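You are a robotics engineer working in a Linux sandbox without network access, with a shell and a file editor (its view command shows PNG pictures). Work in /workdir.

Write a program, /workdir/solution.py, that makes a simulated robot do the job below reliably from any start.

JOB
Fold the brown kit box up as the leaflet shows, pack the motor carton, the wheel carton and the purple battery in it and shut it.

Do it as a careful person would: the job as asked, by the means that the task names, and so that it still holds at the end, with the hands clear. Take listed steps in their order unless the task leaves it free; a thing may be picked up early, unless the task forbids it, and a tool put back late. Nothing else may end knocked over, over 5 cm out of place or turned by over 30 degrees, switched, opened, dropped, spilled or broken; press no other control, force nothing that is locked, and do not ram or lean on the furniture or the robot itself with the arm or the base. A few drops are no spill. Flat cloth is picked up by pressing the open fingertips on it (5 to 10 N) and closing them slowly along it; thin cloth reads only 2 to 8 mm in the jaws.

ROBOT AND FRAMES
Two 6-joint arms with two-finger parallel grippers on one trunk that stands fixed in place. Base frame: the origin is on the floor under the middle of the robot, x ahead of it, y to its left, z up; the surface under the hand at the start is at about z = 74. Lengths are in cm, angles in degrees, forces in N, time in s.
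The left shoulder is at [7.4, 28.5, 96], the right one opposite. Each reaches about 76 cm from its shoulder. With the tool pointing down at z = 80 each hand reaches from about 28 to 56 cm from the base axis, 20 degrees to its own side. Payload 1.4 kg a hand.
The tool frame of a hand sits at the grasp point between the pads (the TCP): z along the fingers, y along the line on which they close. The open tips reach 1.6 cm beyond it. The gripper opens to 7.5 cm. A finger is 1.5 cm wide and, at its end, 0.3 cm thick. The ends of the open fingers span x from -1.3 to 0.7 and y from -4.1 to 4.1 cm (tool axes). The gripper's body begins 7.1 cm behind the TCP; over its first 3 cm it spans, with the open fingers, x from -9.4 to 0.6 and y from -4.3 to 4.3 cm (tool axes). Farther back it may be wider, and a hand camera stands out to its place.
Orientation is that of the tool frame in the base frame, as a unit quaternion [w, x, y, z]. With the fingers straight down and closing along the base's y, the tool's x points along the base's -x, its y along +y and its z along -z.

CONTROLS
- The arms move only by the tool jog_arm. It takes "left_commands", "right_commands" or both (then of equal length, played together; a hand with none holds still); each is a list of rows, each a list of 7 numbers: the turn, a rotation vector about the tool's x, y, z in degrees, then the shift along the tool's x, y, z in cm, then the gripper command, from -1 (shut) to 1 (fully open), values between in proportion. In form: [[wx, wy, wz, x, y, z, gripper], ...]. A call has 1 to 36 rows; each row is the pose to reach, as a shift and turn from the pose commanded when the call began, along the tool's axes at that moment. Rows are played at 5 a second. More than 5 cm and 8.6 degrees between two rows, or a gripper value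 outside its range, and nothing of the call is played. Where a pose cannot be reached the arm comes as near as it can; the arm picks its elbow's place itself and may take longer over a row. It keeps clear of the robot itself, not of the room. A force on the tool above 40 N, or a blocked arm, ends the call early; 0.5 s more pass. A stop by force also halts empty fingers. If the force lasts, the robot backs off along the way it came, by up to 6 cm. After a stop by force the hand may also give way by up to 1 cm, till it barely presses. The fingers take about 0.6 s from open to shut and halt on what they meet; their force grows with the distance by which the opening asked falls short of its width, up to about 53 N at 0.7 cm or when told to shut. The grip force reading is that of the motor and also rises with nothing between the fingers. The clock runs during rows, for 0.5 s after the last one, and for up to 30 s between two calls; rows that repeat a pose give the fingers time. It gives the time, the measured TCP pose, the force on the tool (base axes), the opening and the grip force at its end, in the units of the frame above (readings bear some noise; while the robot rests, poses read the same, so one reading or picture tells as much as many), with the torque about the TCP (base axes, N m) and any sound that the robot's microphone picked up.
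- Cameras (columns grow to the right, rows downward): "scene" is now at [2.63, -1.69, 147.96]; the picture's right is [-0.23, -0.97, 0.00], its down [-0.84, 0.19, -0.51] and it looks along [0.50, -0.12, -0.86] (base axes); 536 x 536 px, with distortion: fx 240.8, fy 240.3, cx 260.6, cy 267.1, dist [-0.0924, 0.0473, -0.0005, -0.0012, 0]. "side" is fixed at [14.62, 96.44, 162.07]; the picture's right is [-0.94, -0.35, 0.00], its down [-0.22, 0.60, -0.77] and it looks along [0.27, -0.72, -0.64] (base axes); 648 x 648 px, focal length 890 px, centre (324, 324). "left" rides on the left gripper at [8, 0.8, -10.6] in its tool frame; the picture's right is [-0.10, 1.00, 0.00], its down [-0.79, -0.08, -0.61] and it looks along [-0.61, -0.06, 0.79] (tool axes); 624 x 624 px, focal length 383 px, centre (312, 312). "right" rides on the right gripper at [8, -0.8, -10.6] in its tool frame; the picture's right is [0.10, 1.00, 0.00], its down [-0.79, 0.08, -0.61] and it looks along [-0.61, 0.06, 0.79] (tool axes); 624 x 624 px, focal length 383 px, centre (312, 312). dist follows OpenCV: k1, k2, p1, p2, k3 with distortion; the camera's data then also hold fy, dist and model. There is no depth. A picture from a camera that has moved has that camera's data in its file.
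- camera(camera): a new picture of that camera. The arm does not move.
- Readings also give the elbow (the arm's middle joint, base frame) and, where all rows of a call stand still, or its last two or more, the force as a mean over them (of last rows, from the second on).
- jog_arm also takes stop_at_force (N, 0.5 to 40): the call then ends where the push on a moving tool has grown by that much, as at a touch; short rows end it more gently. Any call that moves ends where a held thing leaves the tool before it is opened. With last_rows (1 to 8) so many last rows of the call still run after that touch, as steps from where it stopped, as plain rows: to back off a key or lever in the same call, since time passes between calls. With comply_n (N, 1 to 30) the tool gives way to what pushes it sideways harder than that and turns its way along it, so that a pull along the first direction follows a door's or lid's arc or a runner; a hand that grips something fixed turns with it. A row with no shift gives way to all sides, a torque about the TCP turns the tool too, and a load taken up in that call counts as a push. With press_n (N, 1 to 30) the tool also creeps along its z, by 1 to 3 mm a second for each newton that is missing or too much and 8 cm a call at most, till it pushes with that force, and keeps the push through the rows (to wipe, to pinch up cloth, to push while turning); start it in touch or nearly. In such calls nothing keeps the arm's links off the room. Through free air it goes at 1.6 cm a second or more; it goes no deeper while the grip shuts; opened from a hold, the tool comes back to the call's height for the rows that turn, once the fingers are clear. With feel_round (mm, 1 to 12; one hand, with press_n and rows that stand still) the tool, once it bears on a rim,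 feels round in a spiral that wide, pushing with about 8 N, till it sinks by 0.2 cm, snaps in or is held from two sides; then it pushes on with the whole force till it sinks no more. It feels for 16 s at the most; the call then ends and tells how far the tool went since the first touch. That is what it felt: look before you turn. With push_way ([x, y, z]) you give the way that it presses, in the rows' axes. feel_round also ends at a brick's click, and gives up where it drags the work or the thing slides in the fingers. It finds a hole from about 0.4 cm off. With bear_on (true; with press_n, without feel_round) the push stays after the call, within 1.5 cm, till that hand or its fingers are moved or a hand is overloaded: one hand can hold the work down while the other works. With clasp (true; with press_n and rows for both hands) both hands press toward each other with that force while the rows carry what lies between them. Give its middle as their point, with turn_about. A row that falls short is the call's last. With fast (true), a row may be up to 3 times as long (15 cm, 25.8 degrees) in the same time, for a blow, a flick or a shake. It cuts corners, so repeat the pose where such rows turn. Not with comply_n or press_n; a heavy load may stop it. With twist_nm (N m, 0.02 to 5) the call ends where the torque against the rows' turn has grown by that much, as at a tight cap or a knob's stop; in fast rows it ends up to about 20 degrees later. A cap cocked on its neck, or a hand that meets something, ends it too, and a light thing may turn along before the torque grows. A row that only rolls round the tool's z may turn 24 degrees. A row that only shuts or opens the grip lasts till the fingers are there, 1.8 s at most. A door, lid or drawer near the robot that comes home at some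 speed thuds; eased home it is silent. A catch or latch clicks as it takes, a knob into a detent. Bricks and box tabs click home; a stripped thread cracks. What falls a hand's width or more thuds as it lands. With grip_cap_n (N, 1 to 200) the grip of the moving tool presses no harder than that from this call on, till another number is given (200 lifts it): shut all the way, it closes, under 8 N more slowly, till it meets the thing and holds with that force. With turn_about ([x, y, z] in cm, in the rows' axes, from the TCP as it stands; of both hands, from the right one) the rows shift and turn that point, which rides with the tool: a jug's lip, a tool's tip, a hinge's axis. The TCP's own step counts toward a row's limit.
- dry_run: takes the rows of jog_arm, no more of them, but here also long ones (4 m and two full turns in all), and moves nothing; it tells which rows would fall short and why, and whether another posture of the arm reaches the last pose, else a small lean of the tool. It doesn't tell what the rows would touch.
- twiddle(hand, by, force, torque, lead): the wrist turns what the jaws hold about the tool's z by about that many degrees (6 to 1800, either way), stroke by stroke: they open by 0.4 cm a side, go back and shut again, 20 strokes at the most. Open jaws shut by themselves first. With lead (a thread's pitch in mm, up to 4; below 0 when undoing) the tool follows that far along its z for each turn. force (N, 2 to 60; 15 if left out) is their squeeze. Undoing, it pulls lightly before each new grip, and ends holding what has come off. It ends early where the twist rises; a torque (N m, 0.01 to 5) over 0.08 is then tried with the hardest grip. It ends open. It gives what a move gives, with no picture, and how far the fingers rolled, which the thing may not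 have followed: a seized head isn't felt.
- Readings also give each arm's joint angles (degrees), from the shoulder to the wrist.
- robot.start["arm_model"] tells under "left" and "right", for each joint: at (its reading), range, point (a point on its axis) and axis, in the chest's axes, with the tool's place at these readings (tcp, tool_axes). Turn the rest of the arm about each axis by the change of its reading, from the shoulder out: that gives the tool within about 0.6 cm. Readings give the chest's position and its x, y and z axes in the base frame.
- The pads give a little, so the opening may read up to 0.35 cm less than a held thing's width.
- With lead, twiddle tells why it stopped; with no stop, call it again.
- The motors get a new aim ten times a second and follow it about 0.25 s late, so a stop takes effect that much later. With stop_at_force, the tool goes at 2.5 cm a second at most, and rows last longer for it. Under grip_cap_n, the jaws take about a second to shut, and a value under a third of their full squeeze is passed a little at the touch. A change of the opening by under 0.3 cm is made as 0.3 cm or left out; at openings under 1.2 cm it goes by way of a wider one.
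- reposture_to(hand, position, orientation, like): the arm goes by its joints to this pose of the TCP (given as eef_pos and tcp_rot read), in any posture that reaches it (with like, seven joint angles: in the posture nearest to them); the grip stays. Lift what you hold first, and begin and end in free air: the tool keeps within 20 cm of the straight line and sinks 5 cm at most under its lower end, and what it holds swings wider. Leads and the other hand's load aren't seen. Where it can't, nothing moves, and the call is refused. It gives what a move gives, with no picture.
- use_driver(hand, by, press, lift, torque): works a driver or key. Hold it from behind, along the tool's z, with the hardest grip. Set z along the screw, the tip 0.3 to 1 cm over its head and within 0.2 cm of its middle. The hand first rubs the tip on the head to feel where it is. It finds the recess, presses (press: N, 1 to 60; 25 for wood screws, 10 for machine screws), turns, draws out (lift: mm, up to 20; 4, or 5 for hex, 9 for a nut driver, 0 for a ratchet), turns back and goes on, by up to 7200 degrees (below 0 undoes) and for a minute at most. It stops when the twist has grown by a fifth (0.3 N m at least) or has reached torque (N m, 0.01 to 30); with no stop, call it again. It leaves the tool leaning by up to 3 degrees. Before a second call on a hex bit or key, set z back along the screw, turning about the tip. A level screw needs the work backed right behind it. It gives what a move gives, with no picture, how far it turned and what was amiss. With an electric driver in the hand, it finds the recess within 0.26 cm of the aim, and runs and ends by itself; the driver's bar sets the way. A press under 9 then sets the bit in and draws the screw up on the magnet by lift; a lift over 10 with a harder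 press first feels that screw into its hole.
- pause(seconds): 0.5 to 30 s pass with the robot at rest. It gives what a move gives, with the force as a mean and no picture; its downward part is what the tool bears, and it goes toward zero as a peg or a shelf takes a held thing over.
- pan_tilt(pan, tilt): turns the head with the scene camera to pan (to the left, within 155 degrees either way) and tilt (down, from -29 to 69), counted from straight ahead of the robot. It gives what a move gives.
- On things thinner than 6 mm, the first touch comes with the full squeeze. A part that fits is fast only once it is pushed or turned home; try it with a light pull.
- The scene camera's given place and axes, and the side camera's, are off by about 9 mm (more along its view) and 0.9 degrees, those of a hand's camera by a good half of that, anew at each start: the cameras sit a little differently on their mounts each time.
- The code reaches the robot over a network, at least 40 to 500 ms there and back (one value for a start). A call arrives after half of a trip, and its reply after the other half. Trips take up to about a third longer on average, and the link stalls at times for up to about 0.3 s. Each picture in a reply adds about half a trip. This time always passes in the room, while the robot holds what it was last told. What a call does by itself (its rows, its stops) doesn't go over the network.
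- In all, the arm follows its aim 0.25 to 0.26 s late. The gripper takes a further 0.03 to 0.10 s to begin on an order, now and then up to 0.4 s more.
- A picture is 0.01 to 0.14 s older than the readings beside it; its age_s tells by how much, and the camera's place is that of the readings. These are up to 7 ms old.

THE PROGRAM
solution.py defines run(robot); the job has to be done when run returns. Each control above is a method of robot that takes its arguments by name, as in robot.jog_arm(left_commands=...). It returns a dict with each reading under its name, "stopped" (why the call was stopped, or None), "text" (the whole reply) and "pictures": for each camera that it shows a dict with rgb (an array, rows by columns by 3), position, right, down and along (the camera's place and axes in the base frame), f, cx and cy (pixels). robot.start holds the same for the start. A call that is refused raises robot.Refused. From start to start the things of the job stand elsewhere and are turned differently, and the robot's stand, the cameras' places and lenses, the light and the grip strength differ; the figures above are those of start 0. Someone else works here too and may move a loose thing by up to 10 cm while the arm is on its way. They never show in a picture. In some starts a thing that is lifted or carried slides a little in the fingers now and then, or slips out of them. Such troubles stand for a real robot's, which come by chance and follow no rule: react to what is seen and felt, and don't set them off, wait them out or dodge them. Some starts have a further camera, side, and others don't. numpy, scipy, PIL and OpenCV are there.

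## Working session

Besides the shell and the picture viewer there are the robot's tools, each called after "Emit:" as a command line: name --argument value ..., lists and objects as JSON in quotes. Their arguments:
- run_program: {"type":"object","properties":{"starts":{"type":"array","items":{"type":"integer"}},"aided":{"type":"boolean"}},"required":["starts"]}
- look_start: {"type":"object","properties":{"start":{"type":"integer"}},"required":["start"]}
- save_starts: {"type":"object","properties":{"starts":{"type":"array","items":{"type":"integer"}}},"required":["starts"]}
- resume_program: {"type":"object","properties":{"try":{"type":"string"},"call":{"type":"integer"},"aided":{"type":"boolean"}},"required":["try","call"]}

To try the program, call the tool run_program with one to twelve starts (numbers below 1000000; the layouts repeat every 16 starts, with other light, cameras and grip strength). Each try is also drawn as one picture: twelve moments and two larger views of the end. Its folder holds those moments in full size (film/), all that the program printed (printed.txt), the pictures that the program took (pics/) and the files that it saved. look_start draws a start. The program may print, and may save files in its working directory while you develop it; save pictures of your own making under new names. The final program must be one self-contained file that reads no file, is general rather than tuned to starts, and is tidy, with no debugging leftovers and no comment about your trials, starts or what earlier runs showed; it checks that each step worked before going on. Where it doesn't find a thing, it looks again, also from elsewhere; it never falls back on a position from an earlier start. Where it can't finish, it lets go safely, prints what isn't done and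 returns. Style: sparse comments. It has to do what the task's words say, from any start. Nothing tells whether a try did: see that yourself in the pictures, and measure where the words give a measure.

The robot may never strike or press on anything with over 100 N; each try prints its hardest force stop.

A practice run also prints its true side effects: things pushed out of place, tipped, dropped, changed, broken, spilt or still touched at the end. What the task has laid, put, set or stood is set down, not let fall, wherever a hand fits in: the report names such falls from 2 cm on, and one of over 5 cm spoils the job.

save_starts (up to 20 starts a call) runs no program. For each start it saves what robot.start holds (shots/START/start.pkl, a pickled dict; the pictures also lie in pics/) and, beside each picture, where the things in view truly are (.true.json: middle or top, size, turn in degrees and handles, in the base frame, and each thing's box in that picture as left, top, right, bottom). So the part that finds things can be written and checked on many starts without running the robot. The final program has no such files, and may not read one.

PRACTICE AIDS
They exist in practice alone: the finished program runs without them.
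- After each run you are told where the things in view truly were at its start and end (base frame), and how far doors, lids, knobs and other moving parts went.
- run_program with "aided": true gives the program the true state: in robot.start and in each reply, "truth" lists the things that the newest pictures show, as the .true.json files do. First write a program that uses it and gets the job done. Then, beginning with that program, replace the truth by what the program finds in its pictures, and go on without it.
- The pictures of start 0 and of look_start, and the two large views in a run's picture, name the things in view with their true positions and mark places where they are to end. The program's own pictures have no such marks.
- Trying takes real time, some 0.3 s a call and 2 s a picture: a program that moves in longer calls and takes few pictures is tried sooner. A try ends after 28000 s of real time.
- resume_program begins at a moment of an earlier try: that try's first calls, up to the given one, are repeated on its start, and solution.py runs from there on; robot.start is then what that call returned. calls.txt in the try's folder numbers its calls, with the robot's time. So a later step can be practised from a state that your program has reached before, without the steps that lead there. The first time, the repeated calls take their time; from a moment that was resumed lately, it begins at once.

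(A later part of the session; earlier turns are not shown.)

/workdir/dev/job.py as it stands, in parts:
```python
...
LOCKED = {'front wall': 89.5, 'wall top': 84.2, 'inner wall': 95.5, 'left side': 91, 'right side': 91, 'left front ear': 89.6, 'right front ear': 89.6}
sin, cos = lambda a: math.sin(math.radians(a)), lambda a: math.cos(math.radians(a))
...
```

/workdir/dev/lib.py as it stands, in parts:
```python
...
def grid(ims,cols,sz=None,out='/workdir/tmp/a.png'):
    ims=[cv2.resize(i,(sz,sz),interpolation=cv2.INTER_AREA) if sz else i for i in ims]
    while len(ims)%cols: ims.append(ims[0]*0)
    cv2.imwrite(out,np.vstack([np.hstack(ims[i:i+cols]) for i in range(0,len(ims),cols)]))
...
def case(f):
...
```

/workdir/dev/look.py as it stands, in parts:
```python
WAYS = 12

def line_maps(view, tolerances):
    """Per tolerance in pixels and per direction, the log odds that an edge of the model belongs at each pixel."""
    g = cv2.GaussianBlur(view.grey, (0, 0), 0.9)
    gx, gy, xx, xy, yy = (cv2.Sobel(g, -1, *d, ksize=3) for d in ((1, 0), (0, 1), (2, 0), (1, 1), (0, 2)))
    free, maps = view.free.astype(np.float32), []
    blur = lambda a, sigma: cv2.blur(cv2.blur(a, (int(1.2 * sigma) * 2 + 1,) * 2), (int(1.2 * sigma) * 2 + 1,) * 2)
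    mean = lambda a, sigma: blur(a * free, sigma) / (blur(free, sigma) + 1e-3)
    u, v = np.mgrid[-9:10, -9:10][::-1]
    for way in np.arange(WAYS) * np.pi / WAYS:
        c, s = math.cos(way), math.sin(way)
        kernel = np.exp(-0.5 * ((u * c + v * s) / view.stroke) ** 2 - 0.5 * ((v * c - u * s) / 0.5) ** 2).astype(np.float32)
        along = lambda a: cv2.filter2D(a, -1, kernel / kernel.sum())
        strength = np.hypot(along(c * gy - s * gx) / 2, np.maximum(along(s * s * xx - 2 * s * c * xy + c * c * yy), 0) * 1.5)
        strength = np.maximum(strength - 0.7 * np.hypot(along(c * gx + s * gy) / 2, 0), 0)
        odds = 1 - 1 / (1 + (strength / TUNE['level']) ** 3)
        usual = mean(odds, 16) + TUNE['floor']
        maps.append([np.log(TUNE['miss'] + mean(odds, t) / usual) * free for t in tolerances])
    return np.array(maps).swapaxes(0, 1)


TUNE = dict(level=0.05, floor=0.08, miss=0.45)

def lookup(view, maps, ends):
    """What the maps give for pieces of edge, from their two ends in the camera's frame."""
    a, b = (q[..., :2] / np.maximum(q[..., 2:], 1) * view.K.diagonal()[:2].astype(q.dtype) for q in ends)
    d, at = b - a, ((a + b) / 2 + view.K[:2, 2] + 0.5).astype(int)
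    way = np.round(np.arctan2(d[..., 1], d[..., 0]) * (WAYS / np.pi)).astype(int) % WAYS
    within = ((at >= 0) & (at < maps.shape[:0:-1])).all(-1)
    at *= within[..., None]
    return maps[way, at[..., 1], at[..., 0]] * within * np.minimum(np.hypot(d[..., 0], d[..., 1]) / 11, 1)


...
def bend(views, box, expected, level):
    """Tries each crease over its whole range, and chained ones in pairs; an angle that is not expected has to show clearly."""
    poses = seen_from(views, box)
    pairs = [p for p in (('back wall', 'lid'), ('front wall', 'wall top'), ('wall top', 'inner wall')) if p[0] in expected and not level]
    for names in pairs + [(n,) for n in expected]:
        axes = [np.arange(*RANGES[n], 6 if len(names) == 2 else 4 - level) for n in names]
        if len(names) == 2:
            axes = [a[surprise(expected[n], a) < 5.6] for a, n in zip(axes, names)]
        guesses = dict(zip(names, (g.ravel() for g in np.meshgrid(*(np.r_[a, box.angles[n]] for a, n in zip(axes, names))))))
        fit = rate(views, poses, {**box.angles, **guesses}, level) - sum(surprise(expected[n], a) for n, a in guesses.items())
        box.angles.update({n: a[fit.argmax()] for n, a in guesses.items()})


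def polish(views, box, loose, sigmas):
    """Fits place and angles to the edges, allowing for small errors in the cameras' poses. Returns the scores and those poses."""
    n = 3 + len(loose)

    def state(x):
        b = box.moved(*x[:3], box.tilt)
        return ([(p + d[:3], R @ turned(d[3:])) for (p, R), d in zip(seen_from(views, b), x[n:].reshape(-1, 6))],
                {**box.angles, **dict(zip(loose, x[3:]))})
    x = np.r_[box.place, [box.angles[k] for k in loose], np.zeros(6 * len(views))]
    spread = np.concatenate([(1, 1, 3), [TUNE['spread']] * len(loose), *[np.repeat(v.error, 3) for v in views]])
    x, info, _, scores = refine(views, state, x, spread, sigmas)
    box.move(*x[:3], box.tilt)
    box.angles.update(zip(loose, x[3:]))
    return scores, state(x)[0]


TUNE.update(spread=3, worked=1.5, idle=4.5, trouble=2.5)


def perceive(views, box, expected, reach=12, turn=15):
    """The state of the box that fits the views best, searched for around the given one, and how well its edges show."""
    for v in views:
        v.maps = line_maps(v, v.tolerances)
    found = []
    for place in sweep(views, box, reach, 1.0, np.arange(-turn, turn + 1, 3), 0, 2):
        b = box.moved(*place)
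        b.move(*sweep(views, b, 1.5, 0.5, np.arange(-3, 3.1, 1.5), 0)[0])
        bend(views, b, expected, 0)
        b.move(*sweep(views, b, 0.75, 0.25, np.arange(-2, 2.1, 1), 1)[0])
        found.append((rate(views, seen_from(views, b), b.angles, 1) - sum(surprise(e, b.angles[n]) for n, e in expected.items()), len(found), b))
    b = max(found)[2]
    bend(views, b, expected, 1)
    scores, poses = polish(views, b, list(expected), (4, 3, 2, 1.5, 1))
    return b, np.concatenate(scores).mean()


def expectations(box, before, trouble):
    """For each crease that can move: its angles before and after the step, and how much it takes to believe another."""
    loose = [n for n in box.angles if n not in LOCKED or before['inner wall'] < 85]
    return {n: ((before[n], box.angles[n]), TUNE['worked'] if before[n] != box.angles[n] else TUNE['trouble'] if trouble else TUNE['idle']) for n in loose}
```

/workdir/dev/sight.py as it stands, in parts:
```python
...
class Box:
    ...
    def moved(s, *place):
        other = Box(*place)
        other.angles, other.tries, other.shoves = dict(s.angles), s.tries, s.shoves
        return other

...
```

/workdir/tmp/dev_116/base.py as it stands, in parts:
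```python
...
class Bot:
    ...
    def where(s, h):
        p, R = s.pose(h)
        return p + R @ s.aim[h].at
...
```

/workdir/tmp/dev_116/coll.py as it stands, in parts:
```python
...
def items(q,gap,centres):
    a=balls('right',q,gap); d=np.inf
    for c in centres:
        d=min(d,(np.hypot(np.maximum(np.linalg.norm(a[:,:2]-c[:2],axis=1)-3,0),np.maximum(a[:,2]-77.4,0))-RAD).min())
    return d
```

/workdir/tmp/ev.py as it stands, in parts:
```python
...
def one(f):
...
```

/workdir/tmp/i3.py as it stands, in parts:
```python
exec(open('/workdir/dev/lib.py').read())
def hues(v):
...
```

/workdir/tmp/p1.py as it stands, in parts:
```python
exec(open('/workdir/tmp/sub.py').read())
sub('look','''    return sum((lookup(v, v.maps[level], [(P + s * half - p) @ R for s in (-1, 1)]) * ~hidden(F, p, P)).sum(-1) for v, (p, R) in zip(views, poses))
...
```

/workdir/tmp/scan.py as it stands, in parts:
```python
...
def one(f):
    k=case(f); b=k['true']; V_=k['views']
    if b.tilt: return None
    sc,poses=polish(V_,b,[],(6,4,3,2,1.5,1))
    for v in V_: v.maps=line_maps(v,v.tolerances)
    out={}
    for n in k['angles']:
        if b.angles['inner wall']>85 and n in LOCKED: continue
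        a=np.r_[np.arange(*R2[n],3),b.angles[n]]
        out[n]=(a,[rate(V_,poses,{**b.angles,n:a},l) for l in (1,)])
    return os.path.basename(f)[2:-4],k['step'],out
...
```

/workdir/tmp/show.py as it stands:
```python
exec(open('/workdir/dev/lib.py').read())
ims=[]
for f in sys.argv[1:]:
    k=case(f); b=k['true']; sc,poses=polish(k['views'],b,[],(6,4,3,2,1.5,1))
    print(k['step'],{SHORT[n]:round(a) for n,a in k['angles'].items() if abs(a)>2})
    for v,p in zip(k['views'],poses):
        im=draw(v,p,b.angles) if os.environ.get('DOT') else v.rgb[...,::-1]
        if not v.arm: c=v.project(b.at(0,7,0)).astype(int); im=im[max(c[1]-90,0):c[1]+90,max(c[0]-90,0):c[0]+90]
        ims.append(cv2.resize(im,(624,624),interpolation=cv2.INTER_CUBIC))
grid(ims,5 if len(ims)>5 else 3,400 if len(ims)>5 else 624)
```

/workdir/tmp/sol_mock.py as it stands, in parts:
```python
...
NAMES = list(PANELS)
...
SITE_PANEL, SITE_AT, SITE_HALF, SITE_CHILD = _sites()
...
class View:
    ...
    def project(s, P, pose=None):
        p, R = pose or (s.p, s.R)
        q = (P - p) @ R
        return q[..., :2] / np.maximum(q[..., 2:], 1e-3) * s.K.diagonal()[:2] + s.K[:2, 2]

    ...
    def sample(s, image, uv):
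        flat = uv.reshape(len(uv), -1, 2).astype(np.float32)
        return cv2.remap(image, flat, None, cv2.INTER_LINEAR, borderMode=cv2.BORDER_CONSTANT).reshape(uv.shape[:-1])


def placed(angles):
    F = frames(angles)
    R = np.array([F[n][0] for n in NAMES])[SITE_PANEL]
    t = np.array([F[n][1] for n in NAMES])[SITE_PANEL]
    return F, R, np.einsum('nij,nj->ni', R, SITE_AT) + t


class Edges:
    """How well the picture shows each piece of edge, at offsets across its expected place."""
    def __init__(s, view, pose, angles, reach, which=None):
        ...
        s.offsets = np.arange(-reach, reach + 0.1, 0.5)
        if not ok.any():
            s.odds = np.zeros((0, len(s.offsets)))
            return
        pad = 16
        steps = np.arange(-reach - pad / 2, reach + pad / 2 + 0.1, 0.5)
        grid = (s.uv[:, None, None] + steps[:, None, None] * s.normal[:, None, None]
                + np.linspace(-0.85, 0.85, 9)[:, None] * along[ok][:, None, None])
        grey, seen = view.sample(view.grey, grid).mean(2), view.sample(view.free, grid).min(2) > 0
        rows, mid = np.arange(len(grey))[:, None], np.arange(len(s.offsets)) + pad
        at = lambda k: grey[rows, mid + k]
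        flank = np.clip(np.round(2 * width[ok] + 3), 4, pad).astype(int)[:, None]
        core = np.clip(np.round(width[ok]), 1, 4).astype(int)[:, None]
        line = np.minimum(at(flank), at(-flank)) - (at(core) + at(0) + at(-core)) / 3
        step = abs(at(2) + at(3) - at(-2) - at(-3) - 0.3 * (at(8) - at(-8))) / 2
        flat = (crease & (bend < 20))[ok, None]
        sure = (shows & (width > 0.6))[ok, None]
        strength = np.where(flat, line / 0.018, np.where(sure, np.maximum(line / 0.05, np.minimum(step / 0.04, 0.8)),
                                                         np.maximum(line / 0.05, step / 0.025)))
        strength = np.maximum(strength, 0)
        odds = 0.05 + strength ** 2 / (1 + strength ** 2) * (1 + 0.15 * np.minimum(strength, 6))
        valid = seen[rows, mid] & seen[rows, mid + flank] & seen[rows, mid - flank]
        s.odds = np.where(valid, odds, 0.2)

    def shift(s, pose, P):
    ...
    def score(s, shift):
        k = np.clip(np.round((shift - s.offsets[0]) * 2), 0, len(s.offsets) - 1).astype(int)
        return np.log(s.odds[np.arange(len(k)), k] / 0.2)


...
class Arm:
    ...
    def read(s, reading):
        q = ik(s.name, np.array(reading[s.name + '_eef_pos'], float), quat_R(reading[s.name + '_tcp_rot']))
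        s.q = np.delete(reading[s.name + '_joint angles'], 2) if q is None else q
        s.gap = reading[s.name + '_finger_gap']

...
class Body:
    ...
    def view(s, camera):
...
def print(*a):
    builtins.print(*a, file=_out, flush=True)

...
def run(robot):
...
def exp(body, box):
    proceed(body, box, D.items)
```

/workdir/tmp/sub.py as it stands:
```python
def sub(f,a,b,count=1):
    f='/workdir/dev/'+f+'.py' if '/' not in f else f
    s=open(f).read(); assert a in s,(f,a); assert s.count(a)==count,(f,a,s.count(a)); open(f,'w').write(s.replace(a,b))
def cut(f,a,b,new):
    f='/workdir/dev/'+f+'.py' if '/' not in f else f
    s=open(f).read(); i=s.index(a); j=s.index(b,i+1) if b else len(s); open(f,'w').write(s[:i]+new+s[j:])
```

View /workdir/tmp/a.png

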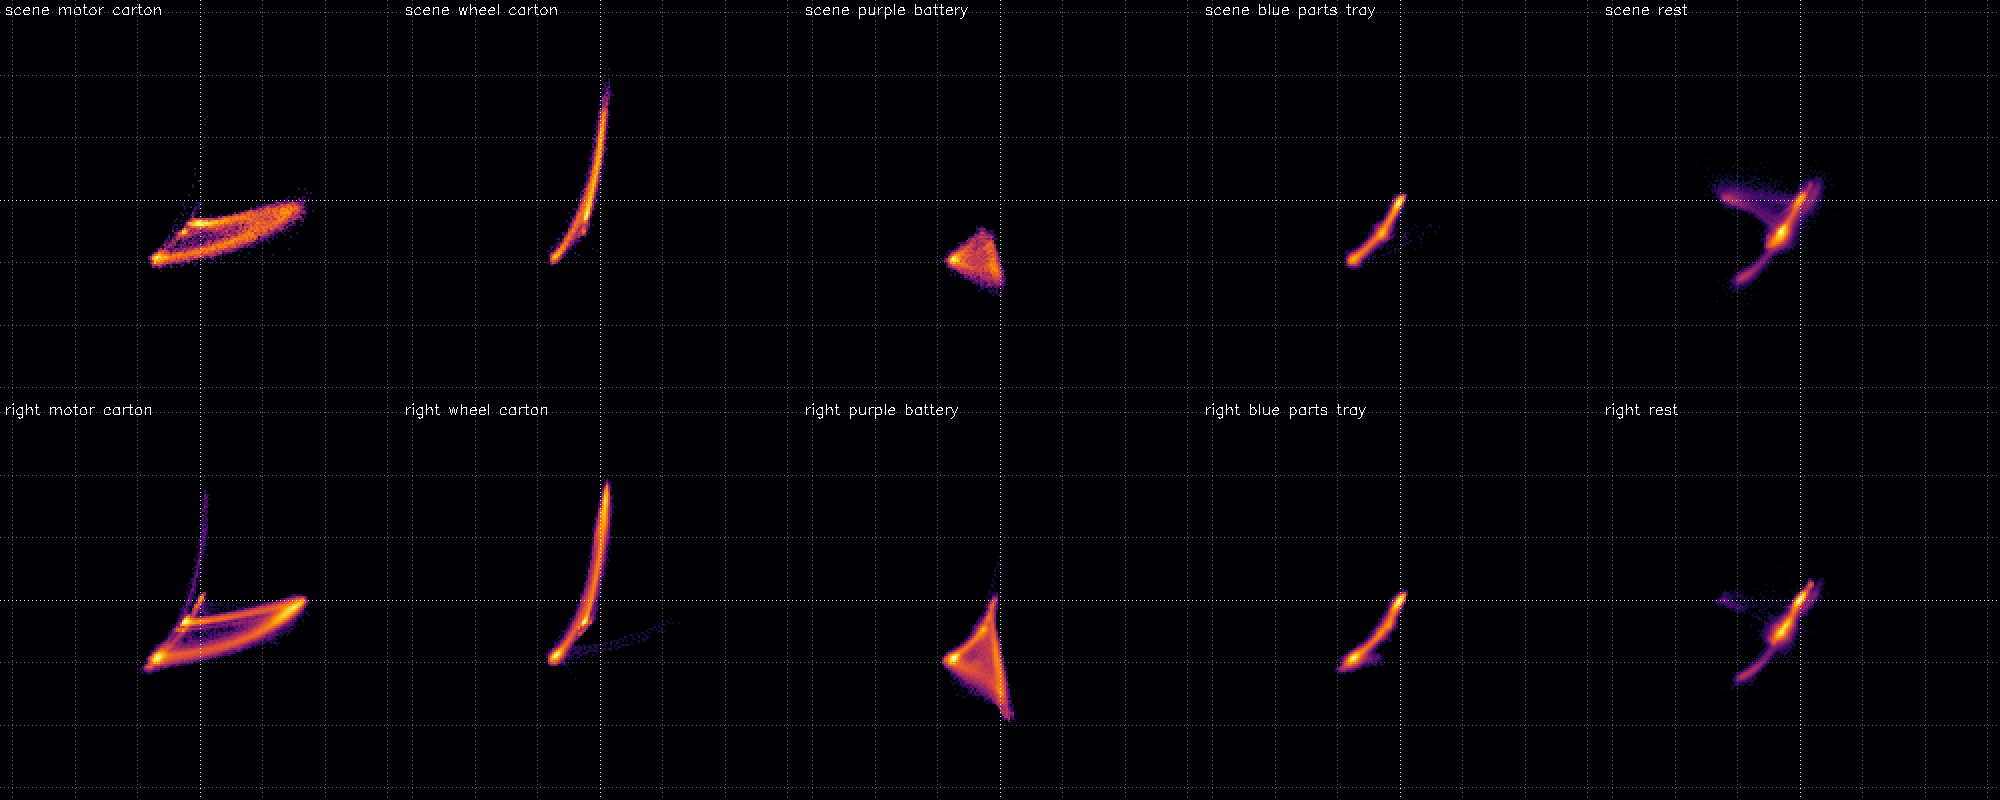

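```bash
cd /workdir && cat dev/coll.py tmp/sub.py; python3 - <<'E'
import pickle,collections
res=pickle.load(open('tmp/ev.pkl','rb'))
D=collections.defaultdict(list)
K={'start front':['front wall','wall top','inner wall'],'start far side':['right side','right back ear'],'raise side right':['right side'],'bend side right':['right side'],'start near side':['left side','back wall'],'raise side left':['left side'],'bend side left':['left side'],'fold front ear left':['left side','left front ear'],'fold front ear right':['right side','right front ear'],'fold wing left':['left lid wing'],'fold wing right':['right lid wing'],'press wing left':['left lid wing'],'press wing right':['right lid wing'],'fold flap':['lid flap','left lid wing','right lid wing'],'fold back ears':['left back ear','right back ear']}
for r in res:
    for n in K.get(r[1],[]):
        if n in r[3]: D[r[1],n].append('%.0f>%.0f'%r[3][n])
for k,v in D.items(): print(k,' '.join(v))
E
```

```text
import numpy as np
from kin import *
_S=[('t',(0,0,0.5),1.0,1),('t',(-1.5,0,-3),1.8,1),('t',(-6,0,-6),2,1),('t',(-1,0,-6),2,1),('t',(-4.4,0,-9),4.5,0),('t',(-4.4,0,-13),3.5,0),('t',(8,0,-11),3,0),('t',(3,0,-11),2,0),('t',(7,0,-14),2,0),
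   ('4',(7.4,0,0),3.7,0),('4',(7.4,0,5.5),4.0,0),('4',(0,2,0),4.1,0),('4',(0,-2,0),4.1,0),('4',(3.5,0,4),3.7,0),('f',(-6,0,0),3,0),('f',(-12,0,0),3,0),('f',(-18,0,0),3,0),('f',(-24.5,0,-6),4.5,0)]
_S=[(k,c,r,sg*f) for k,c,r,f in _S for sg in ((1,-1) if f else (1,))]
RAD=np.array([s[2] for s in _S])
def balls(h,q,gap):
    p,R,(sh,el,j4,w,R4)=fk(h,q,True); R3=R4@rot(Y,-q[3])
    return np.array([p+R@(V(*c)+Y*f*gap/2) if k=='t' else j4+R4@V(*c) if k=='4' else j4+R3@V(*c) for k,c,_,f in _S])
def apart(ql,qr,gl,gr):
    a,b=balls('left',ql,gl),balls('right',qr,gr)
    return (np.linalg.norm(a[:,None]-b[None],axis=2)-RAD[:,None]-RAD[None]).min()
def plate(h,q,gap):
    a=balls(h,q,gap)[:-2]; d=np.maximum(np.maximum(a-(16,45,89.3),V(-20,-45,83)-a),0)
    return (np.linalg.norm(d,axis=1)-RAD[:-2]).min()
def floor(h,q,gap):
    return (balls(h,q,gap)[4:,2]-RAD[4:]).min()-74
def items(q,gap,centres):
    a=balls('right',q,gap); d=np.inf
    for c in centres:
        d=min(d,(np.hypot(np.maximum(np.linalg.norm(a[:,:2]-c[:2],axis=1)-3,0),np.maximum(a[:,2]-77.4,0))-RAD).min())
    return d
def sub(f,a,b,count=1):
    f='/workdir/dev/'+f+'.py' if '/' not in f else f
    s=open(f).read(); assert a in s,(f,a); assert s.count(a)==count,(f,a,s.count(a)); open(f,'w').write(s.replace(a,b))
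def cut(f,a,b,new):
    f='/workdir/dev/'+f+'.py' if '/' not in f else f
    s=open(f).read(); i=s.index(a); j=s.index(b,i+1) if b else len(s); open(f,'w').write(s[:i]+new+s[j:])
('start far side', 'right side') 19>21 24>23 22>22 9>8 23>22 22>22 42>41 20>20
('start far side', 'right back ear') 37>34 22>21 28>26 40>38 41>39 36>34 30>28 38>36
('raise side right', 'right side') 48>48 51>51 38>37 38>38 48>47 37>36
('bend side right', 'right side') 89>88 88>87 89>88 90>89 88>87 89>88 89>88
('start near side', 'left side') 26>28 29>30 28>30 26>27 1>-1 0>-0 0>-2 -0>1 0>1 24>26 28>30
('start near side', 'back wall') -1>-0 -0>1 4>5 0>0 -0>0 -1>-0 -0>0 -0>0 -0>0 -0>0 4>5
('raise side left', 'left side') 59>58 55>49 65>64 65>66 67>66 60>60
('bend side left', 'left side') 87>92 87>87 87>87 87>93 88>93 88>88
('fold front ear left', 'left side') 89>93 90>94 89>93 89>94 90>94
('fold front ear left', 'left front ear') 91>92 88>88 91>93 90>88 84>86
('fold front ear right', 'right side') 92>90 90>89 89>88
('fold front ear right', 'right front ear') 92>92 92>92 92>92
('start front', 'front wall') 16>16 16>18 16>17
('start front', 'wall top') 1>-1 1>-1 1>-2
('start front', 'inner wall') 0>1 0>-2 0>-2
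('fold wing left', 'left lid wing') 58>58 58>62 1>2 1>2 66>66
('fold wing right', 'right lid wing') 52>52 52>52 52>52
('fold flap', 'lid flap') 91>91 82>-37 8>4 90>-40 73>79 74>79 74>78
('fold flap', 'left lid wing') 58>57 96>97 94>96 94>98 94>99 94>99 94>99
('fold flap', 'right lid wing') 52>53 94>96 93>81 93>92 93>93 94>94 95>95
('press wing left', 'left lid wing') 67>66 77>76 87>93 97>102 95>100 94>99 95>98 94>98
('press wing right', 'right lid wing') 66>64 67>66 68>67 68>66 68>66 94>92 93>92 95>94 95>92
('fold back ears', 'left back ear') 91>89 -10>-10 -10>-7 -9>-6 -9>-10 -9>-7 92>87
('fold back ears', 'right back ear') 93>88 -3>-3 -5>-6 -3>-4 -3>-4 -3>-3 92>92
```

```bash
cd /workdir && cat > tmp/o2.py <<'E'
exec(open('/workdir/dev/lib.py').read())
k=case(sys.argv[1]); t=k['true']; Vs=k['views']; n=sys.argv[2]
sc,poses=polish(Vs,t,[],(6,4,3,2,1.5,1)); ims=[]
F,R,P=placed(t.angles); m=SITE_PANEL==NAMES.index(n)
for v,p in zip(Vs,poses):
    uv=v.project(P[m],p); c=uv.mean(0); h=int(max(abs(uv-c).max()+8,20)); z=600/(2*h)
    M=np.array([[z,0,(h-c[0])*z],[0,z,(h-c[1])*z]]); im=cv2.warpAffine(v.rgb[...,::-1],M,(600,600),flags=cv2.INTER_CUBIC)
    im=cv2.convertScaleAbs(im,alpha=1.5)
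    e=Edges(v,p,t.angles,2,m)
    for q in e.uv: cv2.circle(im,tuple(((M@np.r_[q,1])*8).astype(int)),12,(0,255,0),-1,cv2.LINE_AA,3)
    ims.append(im)
    b=t.moved(*t.place); out=[]
    for a in np.arange(-6,9,2):
        e=Edges(v,p,{**t.angles,n:t.angles[n]+a},2,m); out.append(round(e.score(np.zeros(len(e.ids))).sum()))
    print(v.cam,out)
grid(ims,3)
E
python3 tmp/o2.py 123_s9_282 'left side'
```

```text
left [-1, 2, 3, 5, 3, 5, 3, 5]
right [11, 13, 13, 9, 11, 8, 4, 1]
left [-9, -2, 12, 11, 12, 11, 15, 21]
right [3, 5, 13, 15, 11, 11, 19, 5]
scene [15, 16, 23, 22, 24, 27, 25, 20]
```

View /workdir/tmp/a.png

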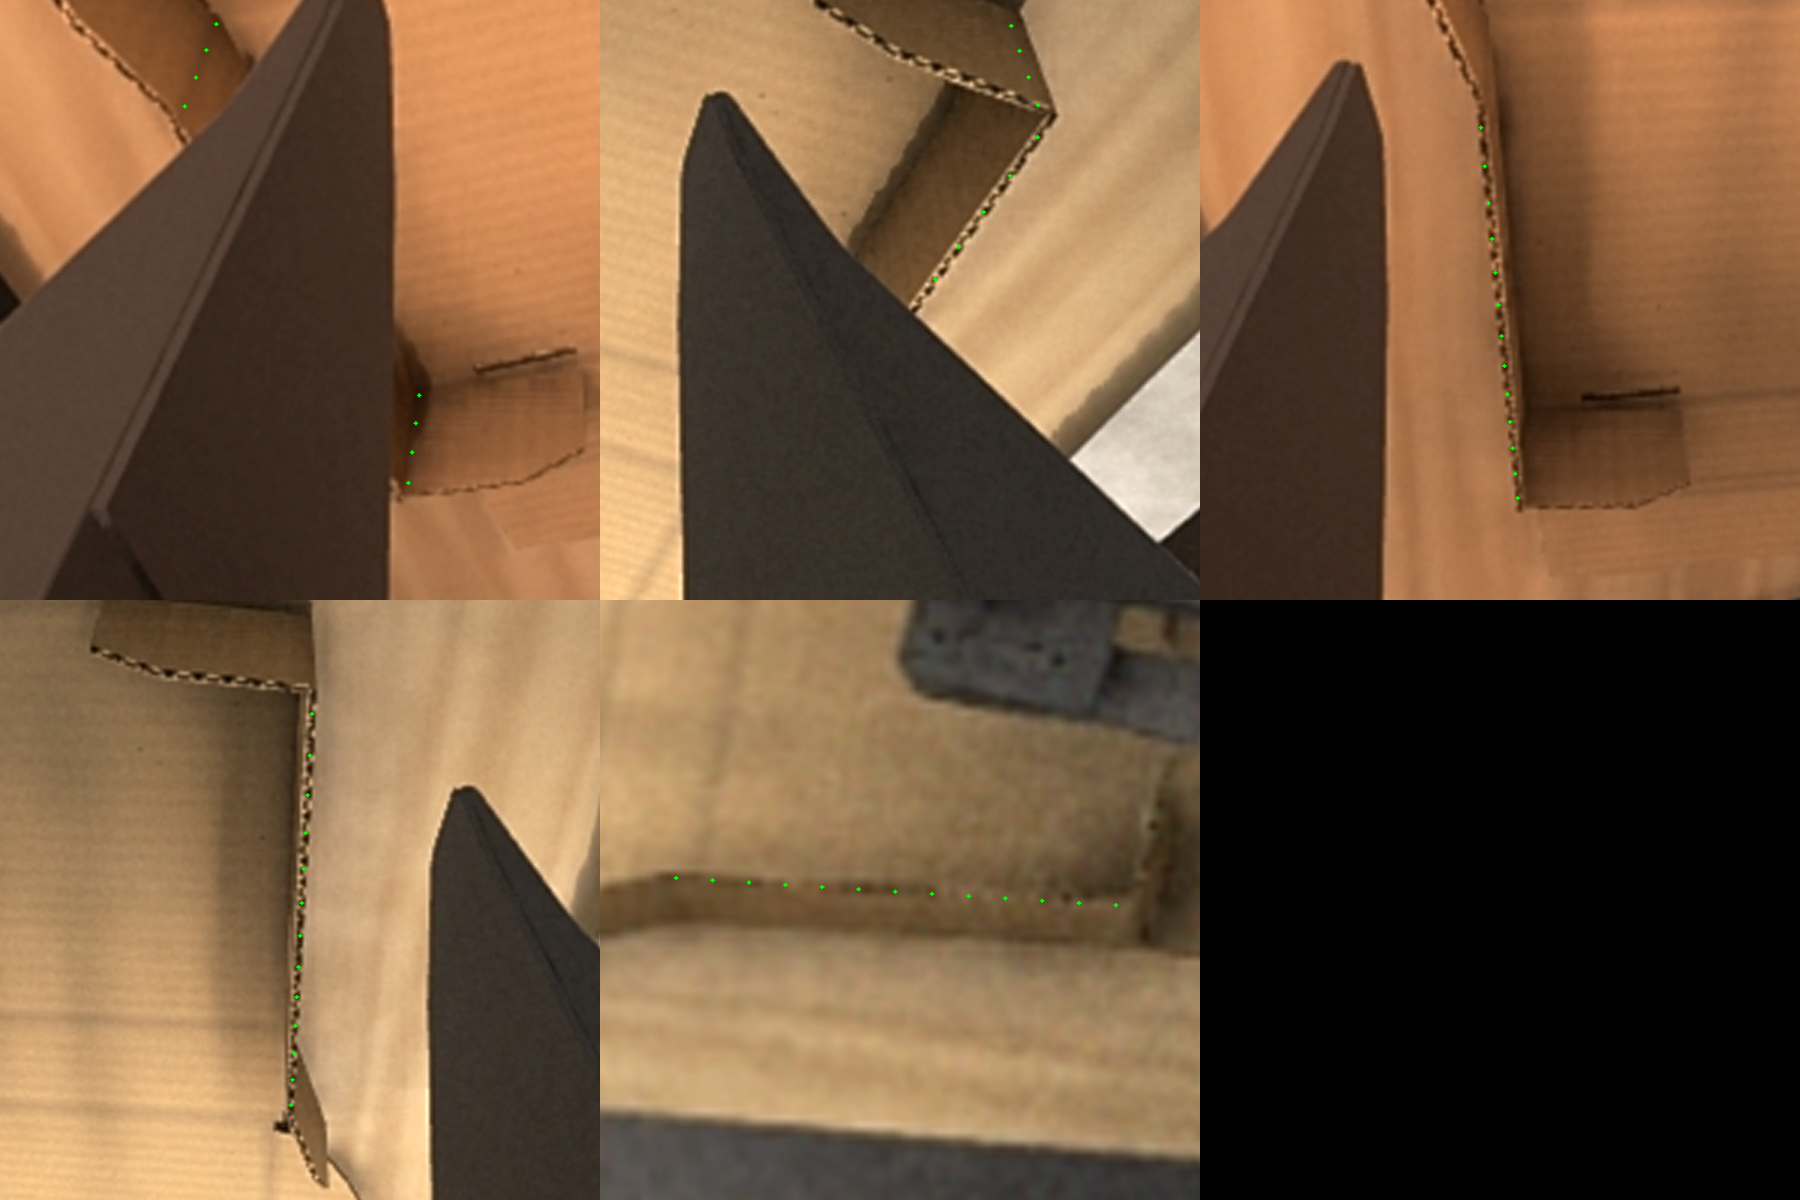

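```bash
cd /workdir && cat > tmp/p2.py <<'E'
exec(open('/workdir/tmp/sub.py').read())
sub('see',"""        grey, seen = view.sample(view.grey, grid).mean(2), view.sample(view.free, grid).min(2) > 0
        rows, mid = np.arange(len(grey))[:, None], np.arange(len(s.offsets)) + pad
        at = lambda k: grey[rows, mid + k]
""","""        strips, seen = view.sample(view.grey, grid), view.sample(view.free, grid).min(2) > 0
        grey, rough = strips.mean(2), strips.std(2)
        rows, mid = np.arange(len(grey))[:, None], np.arange(len(s.offsets)) + pad
        at = lambda k, of=grey: of[rows, mid + k]
""")
sub('see',"""        valid = seen[rows, mid] & seen[rows, mid + flank] & seen[rows, mid - flank]
        s.odds = np.where(valid, odds, 0.2)
""","""        flutes = at(0, rough) - np.maximum(at(flank, rough), at(-flank, rough))
        odds += sure * np.clip(flutes / 0.05 - 0.4, 0, 3)
        s.odds = np.where(at(0, seen) & at(flank, seen) & at(-flank, seen), odds, 0.2)
""")
sub('look',"""    loose = [n for n in box.angles if n not in LOCKED or before['inner wall'] < 85]
""","""    loose = [n for n in box.angles if ('lid' not in n if before['inner wall'] < 85 else n not in LOCKED)]
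""")
sub('look',"if p[0] in expected and not level]","if set(p) <= set(expected) and not level]")
E
python3 tmp/p2.py; python3 tmp/o2.py 123_s9_282 'left side'; time python3 tmp/ev.py 3
```

```text
left [-1, 2, 3, 5, 3, 5, 3, 5]
right [11, 13, 14, 16, 11, 8, 5, 1]
left [-8, -3, 12, 25, 11, 13, 16, 21]
right [5, 6, 14, 33, 10, 11, 19, 6]
scene [15, 16, 22, 22, 24, 27, 25, 20]
55 time 7.3 pose max [0.1  0.28 0.23] quality [0.64 1.3  1.48]
  POSE 116_s5_176 bend side left [0.07 0.04 0.23] 0.64
  POSE 122_s11_457  [-0.06 -0.05 -0.03] 0.83
FW 31 bias 3.5 [3.5 4.  4.5] 123_s5_266:0>5 123_s5_121:1>5 123_s5_171:1>5 116_s5_122:0>4
WT 31 bias -3.7 [3.7 4.2 4.4] 123_s9_092:1>-3 116_s9_052:-0>-4 123_s8_223:1>-3 123_s8_178:1>-3 123_s8_127:1>-3
IW 31 bias -1.5 [1.6 2.  4.3] 116_s5_176:0>4
BW 55 bias -0.0 [ 0.2  1.5 77.9] 122_s11_457:88>10 119_s11_543:52>42
LID 55 bias 0.0 [ 0.3  2.9 92.7] 122_s11_457:94>1 119_s11_543:53>66
FLAP 53 bias 0.0 [  0.1   5.5 106.3] 119_s11_543:-8>99 124_s9_364:1>52 122_s11_457:86>74 119_s11_492:82>89 123_s15_435:74>79
LS 31 bias -0.3 [0.9 2.3 2.8] 
LFE 31 bias 0.5 [0.7 1.4 2.1] 
LBE 54 bias -0.6 [ 0.8  2.7 14.1] 122_s11_457:89>75 116_s5_076:0>-4
LLW 55 bias 0.0 [0.1 1.2 7.2] 122_s11_457:94>86
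RS 31 bias -1.0 [1.  1.4 1.6] 
RFE 31 bias -0.1 [0.5 1.  6.1] 116_s5_176:-21>-15
RBE 53 bias -0.4 [ 0.5  1.6 11.6] 122_s11_457:89>78
RLW 53 bias 0.0 [0.1 1.4 7.6] 119_s11_543:93>100
real	3m38.928s
user	6m38.372s
sys	0m10.003s
```

```bash
cd /workdir && cat > tmp/pr.py <<'E'
import os; os.environ['OMP_NUM_THREADS']=os.environ['OPENBLAS_NUM_THREADS']='1'
exec(open('/workdir/dev/lib.py').read()); cv2.setNumThreads(1)
import cProfile,pstats
k=case('123_s9_282'); b=k['pred']
cProfile.run("perceive(k['views'],b,expectations(b,k['before'].angles,False))",'tmp/prof')
pstats.Stats('tmp/prof').sort_stats('cumtime').print_stats(16)
E
python3 tmp/pr.py | cut -c1-130 | tail -22
```

```text
   Ordered by: cumulative time
   List reduced from 202 to 16 due to restriction <16>

   ncalls  tottime  percall  cumtime  percall filename:lineno(function)
        1    0.000    0.000    7.514    7.514 {built-in method builtins.exec}
        1    0.000    0.000    7.513    7.513 <string>:1(<module>)
        1    0.012    0.012    7.513    7.513 <string>:124(perceive)
        5    0.606    0.121    4.369    0.874 <string>:6(line_maps)
      180    0.003    0.000    2.949    0.016 <string>:17(<lambda>)
      180    2.940    0.016    2.940    0.016 {filter2D}
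       36    0.001    0.000    1.594    0.044 <string>:50(rate)
        3    0.002    0.001    1.583    0.528 <string>:92(bend)
       72    0.001    0.000    1.547    0.021 {built-in method builtins.sum}
      216    0.052    0.000    1.545    0.007 <string>:53(<genexpr>)
      230    0.920    0.004    1.327    0.006 <string>:73(hidden)
        5    0.200    0.040    1.091    0.218 <string>:57(sweep)
      335    0.491    0.001    1.049    0.003 <string>:29(lookup)
      180    0.059    0.000    0.623    0.003 <string>:12(<lambda>)
      360    0.005    0.000    0.564    0.002 <string>:11(<lambda>)
      720    0.560    0.001    0.560    0.001 {blur}
```

```bash
cd /workdir && cat > tmp/p3.py <<'E'
exec(open('/workdir/tmp/sub.py').read())
cut('look','def line_maps','def lookup','''def line_maps(view):
    """Per direction, the log odds that an edge of the model belongs at each pixel: a tolerant map and a sharp one."""
    stroke, tolerances = (2.9, (6, 3)) if view.arm else (1.8, (2, 1))
    g = cv2.GaussianBlur(view.grey, (0, 0), 0.9)
    gx, gy, xx, xy, yy = (cv2.Sobel(g, -1, *d, ksize=3) for d in ((1, 0), (0, 1), (2, 0), (1, 1), (0, 2)))
    free, maps = view.free.astype(np.float32), []
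    blur = lambda a, sigma: cv2.blur(cv2.blur(a, (int(1.2 * sigma) * 2 + 1,) * 2), (int(1.2 * sigma) * 2 + 1,) * 2)
    cover = {sigma: blur(free, sigma) + 1e-3 for sigma in (16, *tolerances)}
    mean = lambda a, sigma: blur(a * free, sigma) / cover[sigma]
    u, v = np.mgrid[-5:6, -5:6][::-1]
    for way in np.arange(WAYS) * np.pi / WAYS:
        c, s = math.cos(way), math.sin(way)
        kernel = np.exp(-0.5 * ((u * c + v * s) / stroke) ** 2 - 0.5 * ((v * c - u * s) / 0.4) ** 2).astype(np.float32)
        kernel *= kernel > 0.1
        along = lambda a: cv2.filter2D(cv2.filter2D(a, -1, kernel), -1, kernel) / kernel.sum() ** 2
        strength = cv2.magnitude(along(c * gy - s * gx) / 2, np.maximum(along(s * s * xx - 2 * s * c * xy + c * c * yy), 0) * 1.5)
        strength = np.maximum(strength - 0.35 * abs(along(c * gx + s * gy)), 0) / 0.05
        odds = 1 - 1 / (1 + strength * strength * strength)
        usual = mean(odds, 16) + 0.08
        maps.append([np.log(0.45 + mean(odds, t) / usual) * free for t in tolerances])
    return np.array(maps).swapaxes(0, 1)


''')
sub('look',"[TUNE['spread']] * len(loose), *[np.repeat(v.error, 3) for v in views]])","[3] * len(loose), *[np.repeat((0.15 if v.arm else 0.3, 0.3), 3) for v in views]])")
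sub('look',"TUNE.update(spread=3, worked=1.5, idle=4.5, trouble=2.5)\n\n\n","")
sub('look',"v.maps = line_maps(v, v.tolerances)","v.maps = line_maps(v)")
sub('look',"TUNE['worked'] if before[n] != box.angles[n] else TUNE['trouble'] if trouble else TUNE['idle']","1.5 if before[n] != box.angles[n] else 2.5 if trouble else 4.5")
sub('/workdir/tmp/scan.py',"line_maps(v,v.tolerances)","line_maps(v)")
E
python3 tmp/p3.py; python3 tmp/pr.py | cut -c1-130 | tail -18 | head -8;  time SHIFT=1 python3 tmp/ev.py 3
```

```text
        1    0.000    0.000    3.663    3.663 {built-in method builtins.exec}
        1    0.000    0.000    3.663    3.663 <string>:1(<module>)
        1    0.012    0.012    3.663    3.663 <string>:121(perceive)
       36    0.001    0.000    1.405    0.039 <string>:50(rate)
        3    0.002    0.001    1.398    0.466 <string>:92(bend)
       72    0.001    0.000    1.365    0.019 {built-in method builtins.sum}
      216    0.046    0.000    1.363    0.006 <string>:53(<genexpr>)
      230    0.812    0.004    1.170    0.005 <string>:73(hidden)
55 time 3.7 pose max [0.09 0.27 0.17] quality [0.56 1.29 1.47]
  POSE 116_s5_176 bend side left [0.02 0.14 0.17] 0.56
  POSE 122_s11_457  [-0.06 -0.09 -0.08] 0.84
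FW 31 bias 3.5 [3.5 4.  4.5] 123_s5_266:0>5 123_s5_121:1>5 123_s5_171:1>5
WT 31 bias -3.7 [3.7 4.2 4.4] 123_s9_092:1>-3 116_s9_052:-0>-4 123_s8_223:1>-3 123_s8_178:1>-3 123_s8_127:1>-3
IW 31 bias -1.5 [1.5 2.  5.7] 116_s5_176:0>6
BW 55 bias 0.0 [ 0.2  1.9 78.8] 122_s11_457:88>9 119_s11_543:52>40
LID 55 bias 0.0 [ 0.3  3.  92.3] 122_s11_457:94>2 119_s11_543:53>70 119_s11_601:5>10
FLAP 53 bias 0.0 [  0.1   5.1 104.7] 119_s11_543:-8>97 122_s11_457:86>78 119_s11_492:82>89 123_s15_435:74>79 123_s15_482:74>79
LS 31 bias -0.3 [ 1.   2.4 33.7] 116_s5_176:87>53
LFE 31 bias 0.7 [ 0.9  1.7 23.9] 116_s5_176:-28>-4
LBE 54 bias -0.4 [ 0.8  2.8 31.1] 116_s5_176:-28>4 122_s11_457:89>75 116_s5_076:0>-5
LLW 55 bias 0.0 [ 0.1  1.  16.9] 122_s11_457:94>110
RS 31 bias -1.0 [1.  1.4 1.5] 
RFE 31 bias -0.1 [0.4 1.1 1.5] 
RBE 53 bias -0.4 [ 0.4  1.8 12.1] 122_s11_457:89>77
RLW 53 bias 0.0 [0.1 2.  8.2] 119_s11_543:93>101
real	1m57.206s
user	3m41.705s
sys	0m6.105s
```

```bash
cd /workdir && DOT=1 python3 tmp/show.py 116_s5_176
```

```text
bend side left {'LS': 87, 'LFE': -28, 'LBE': -28, 'RS': 86, 'RFE': -21, 'RBE': -15}
```

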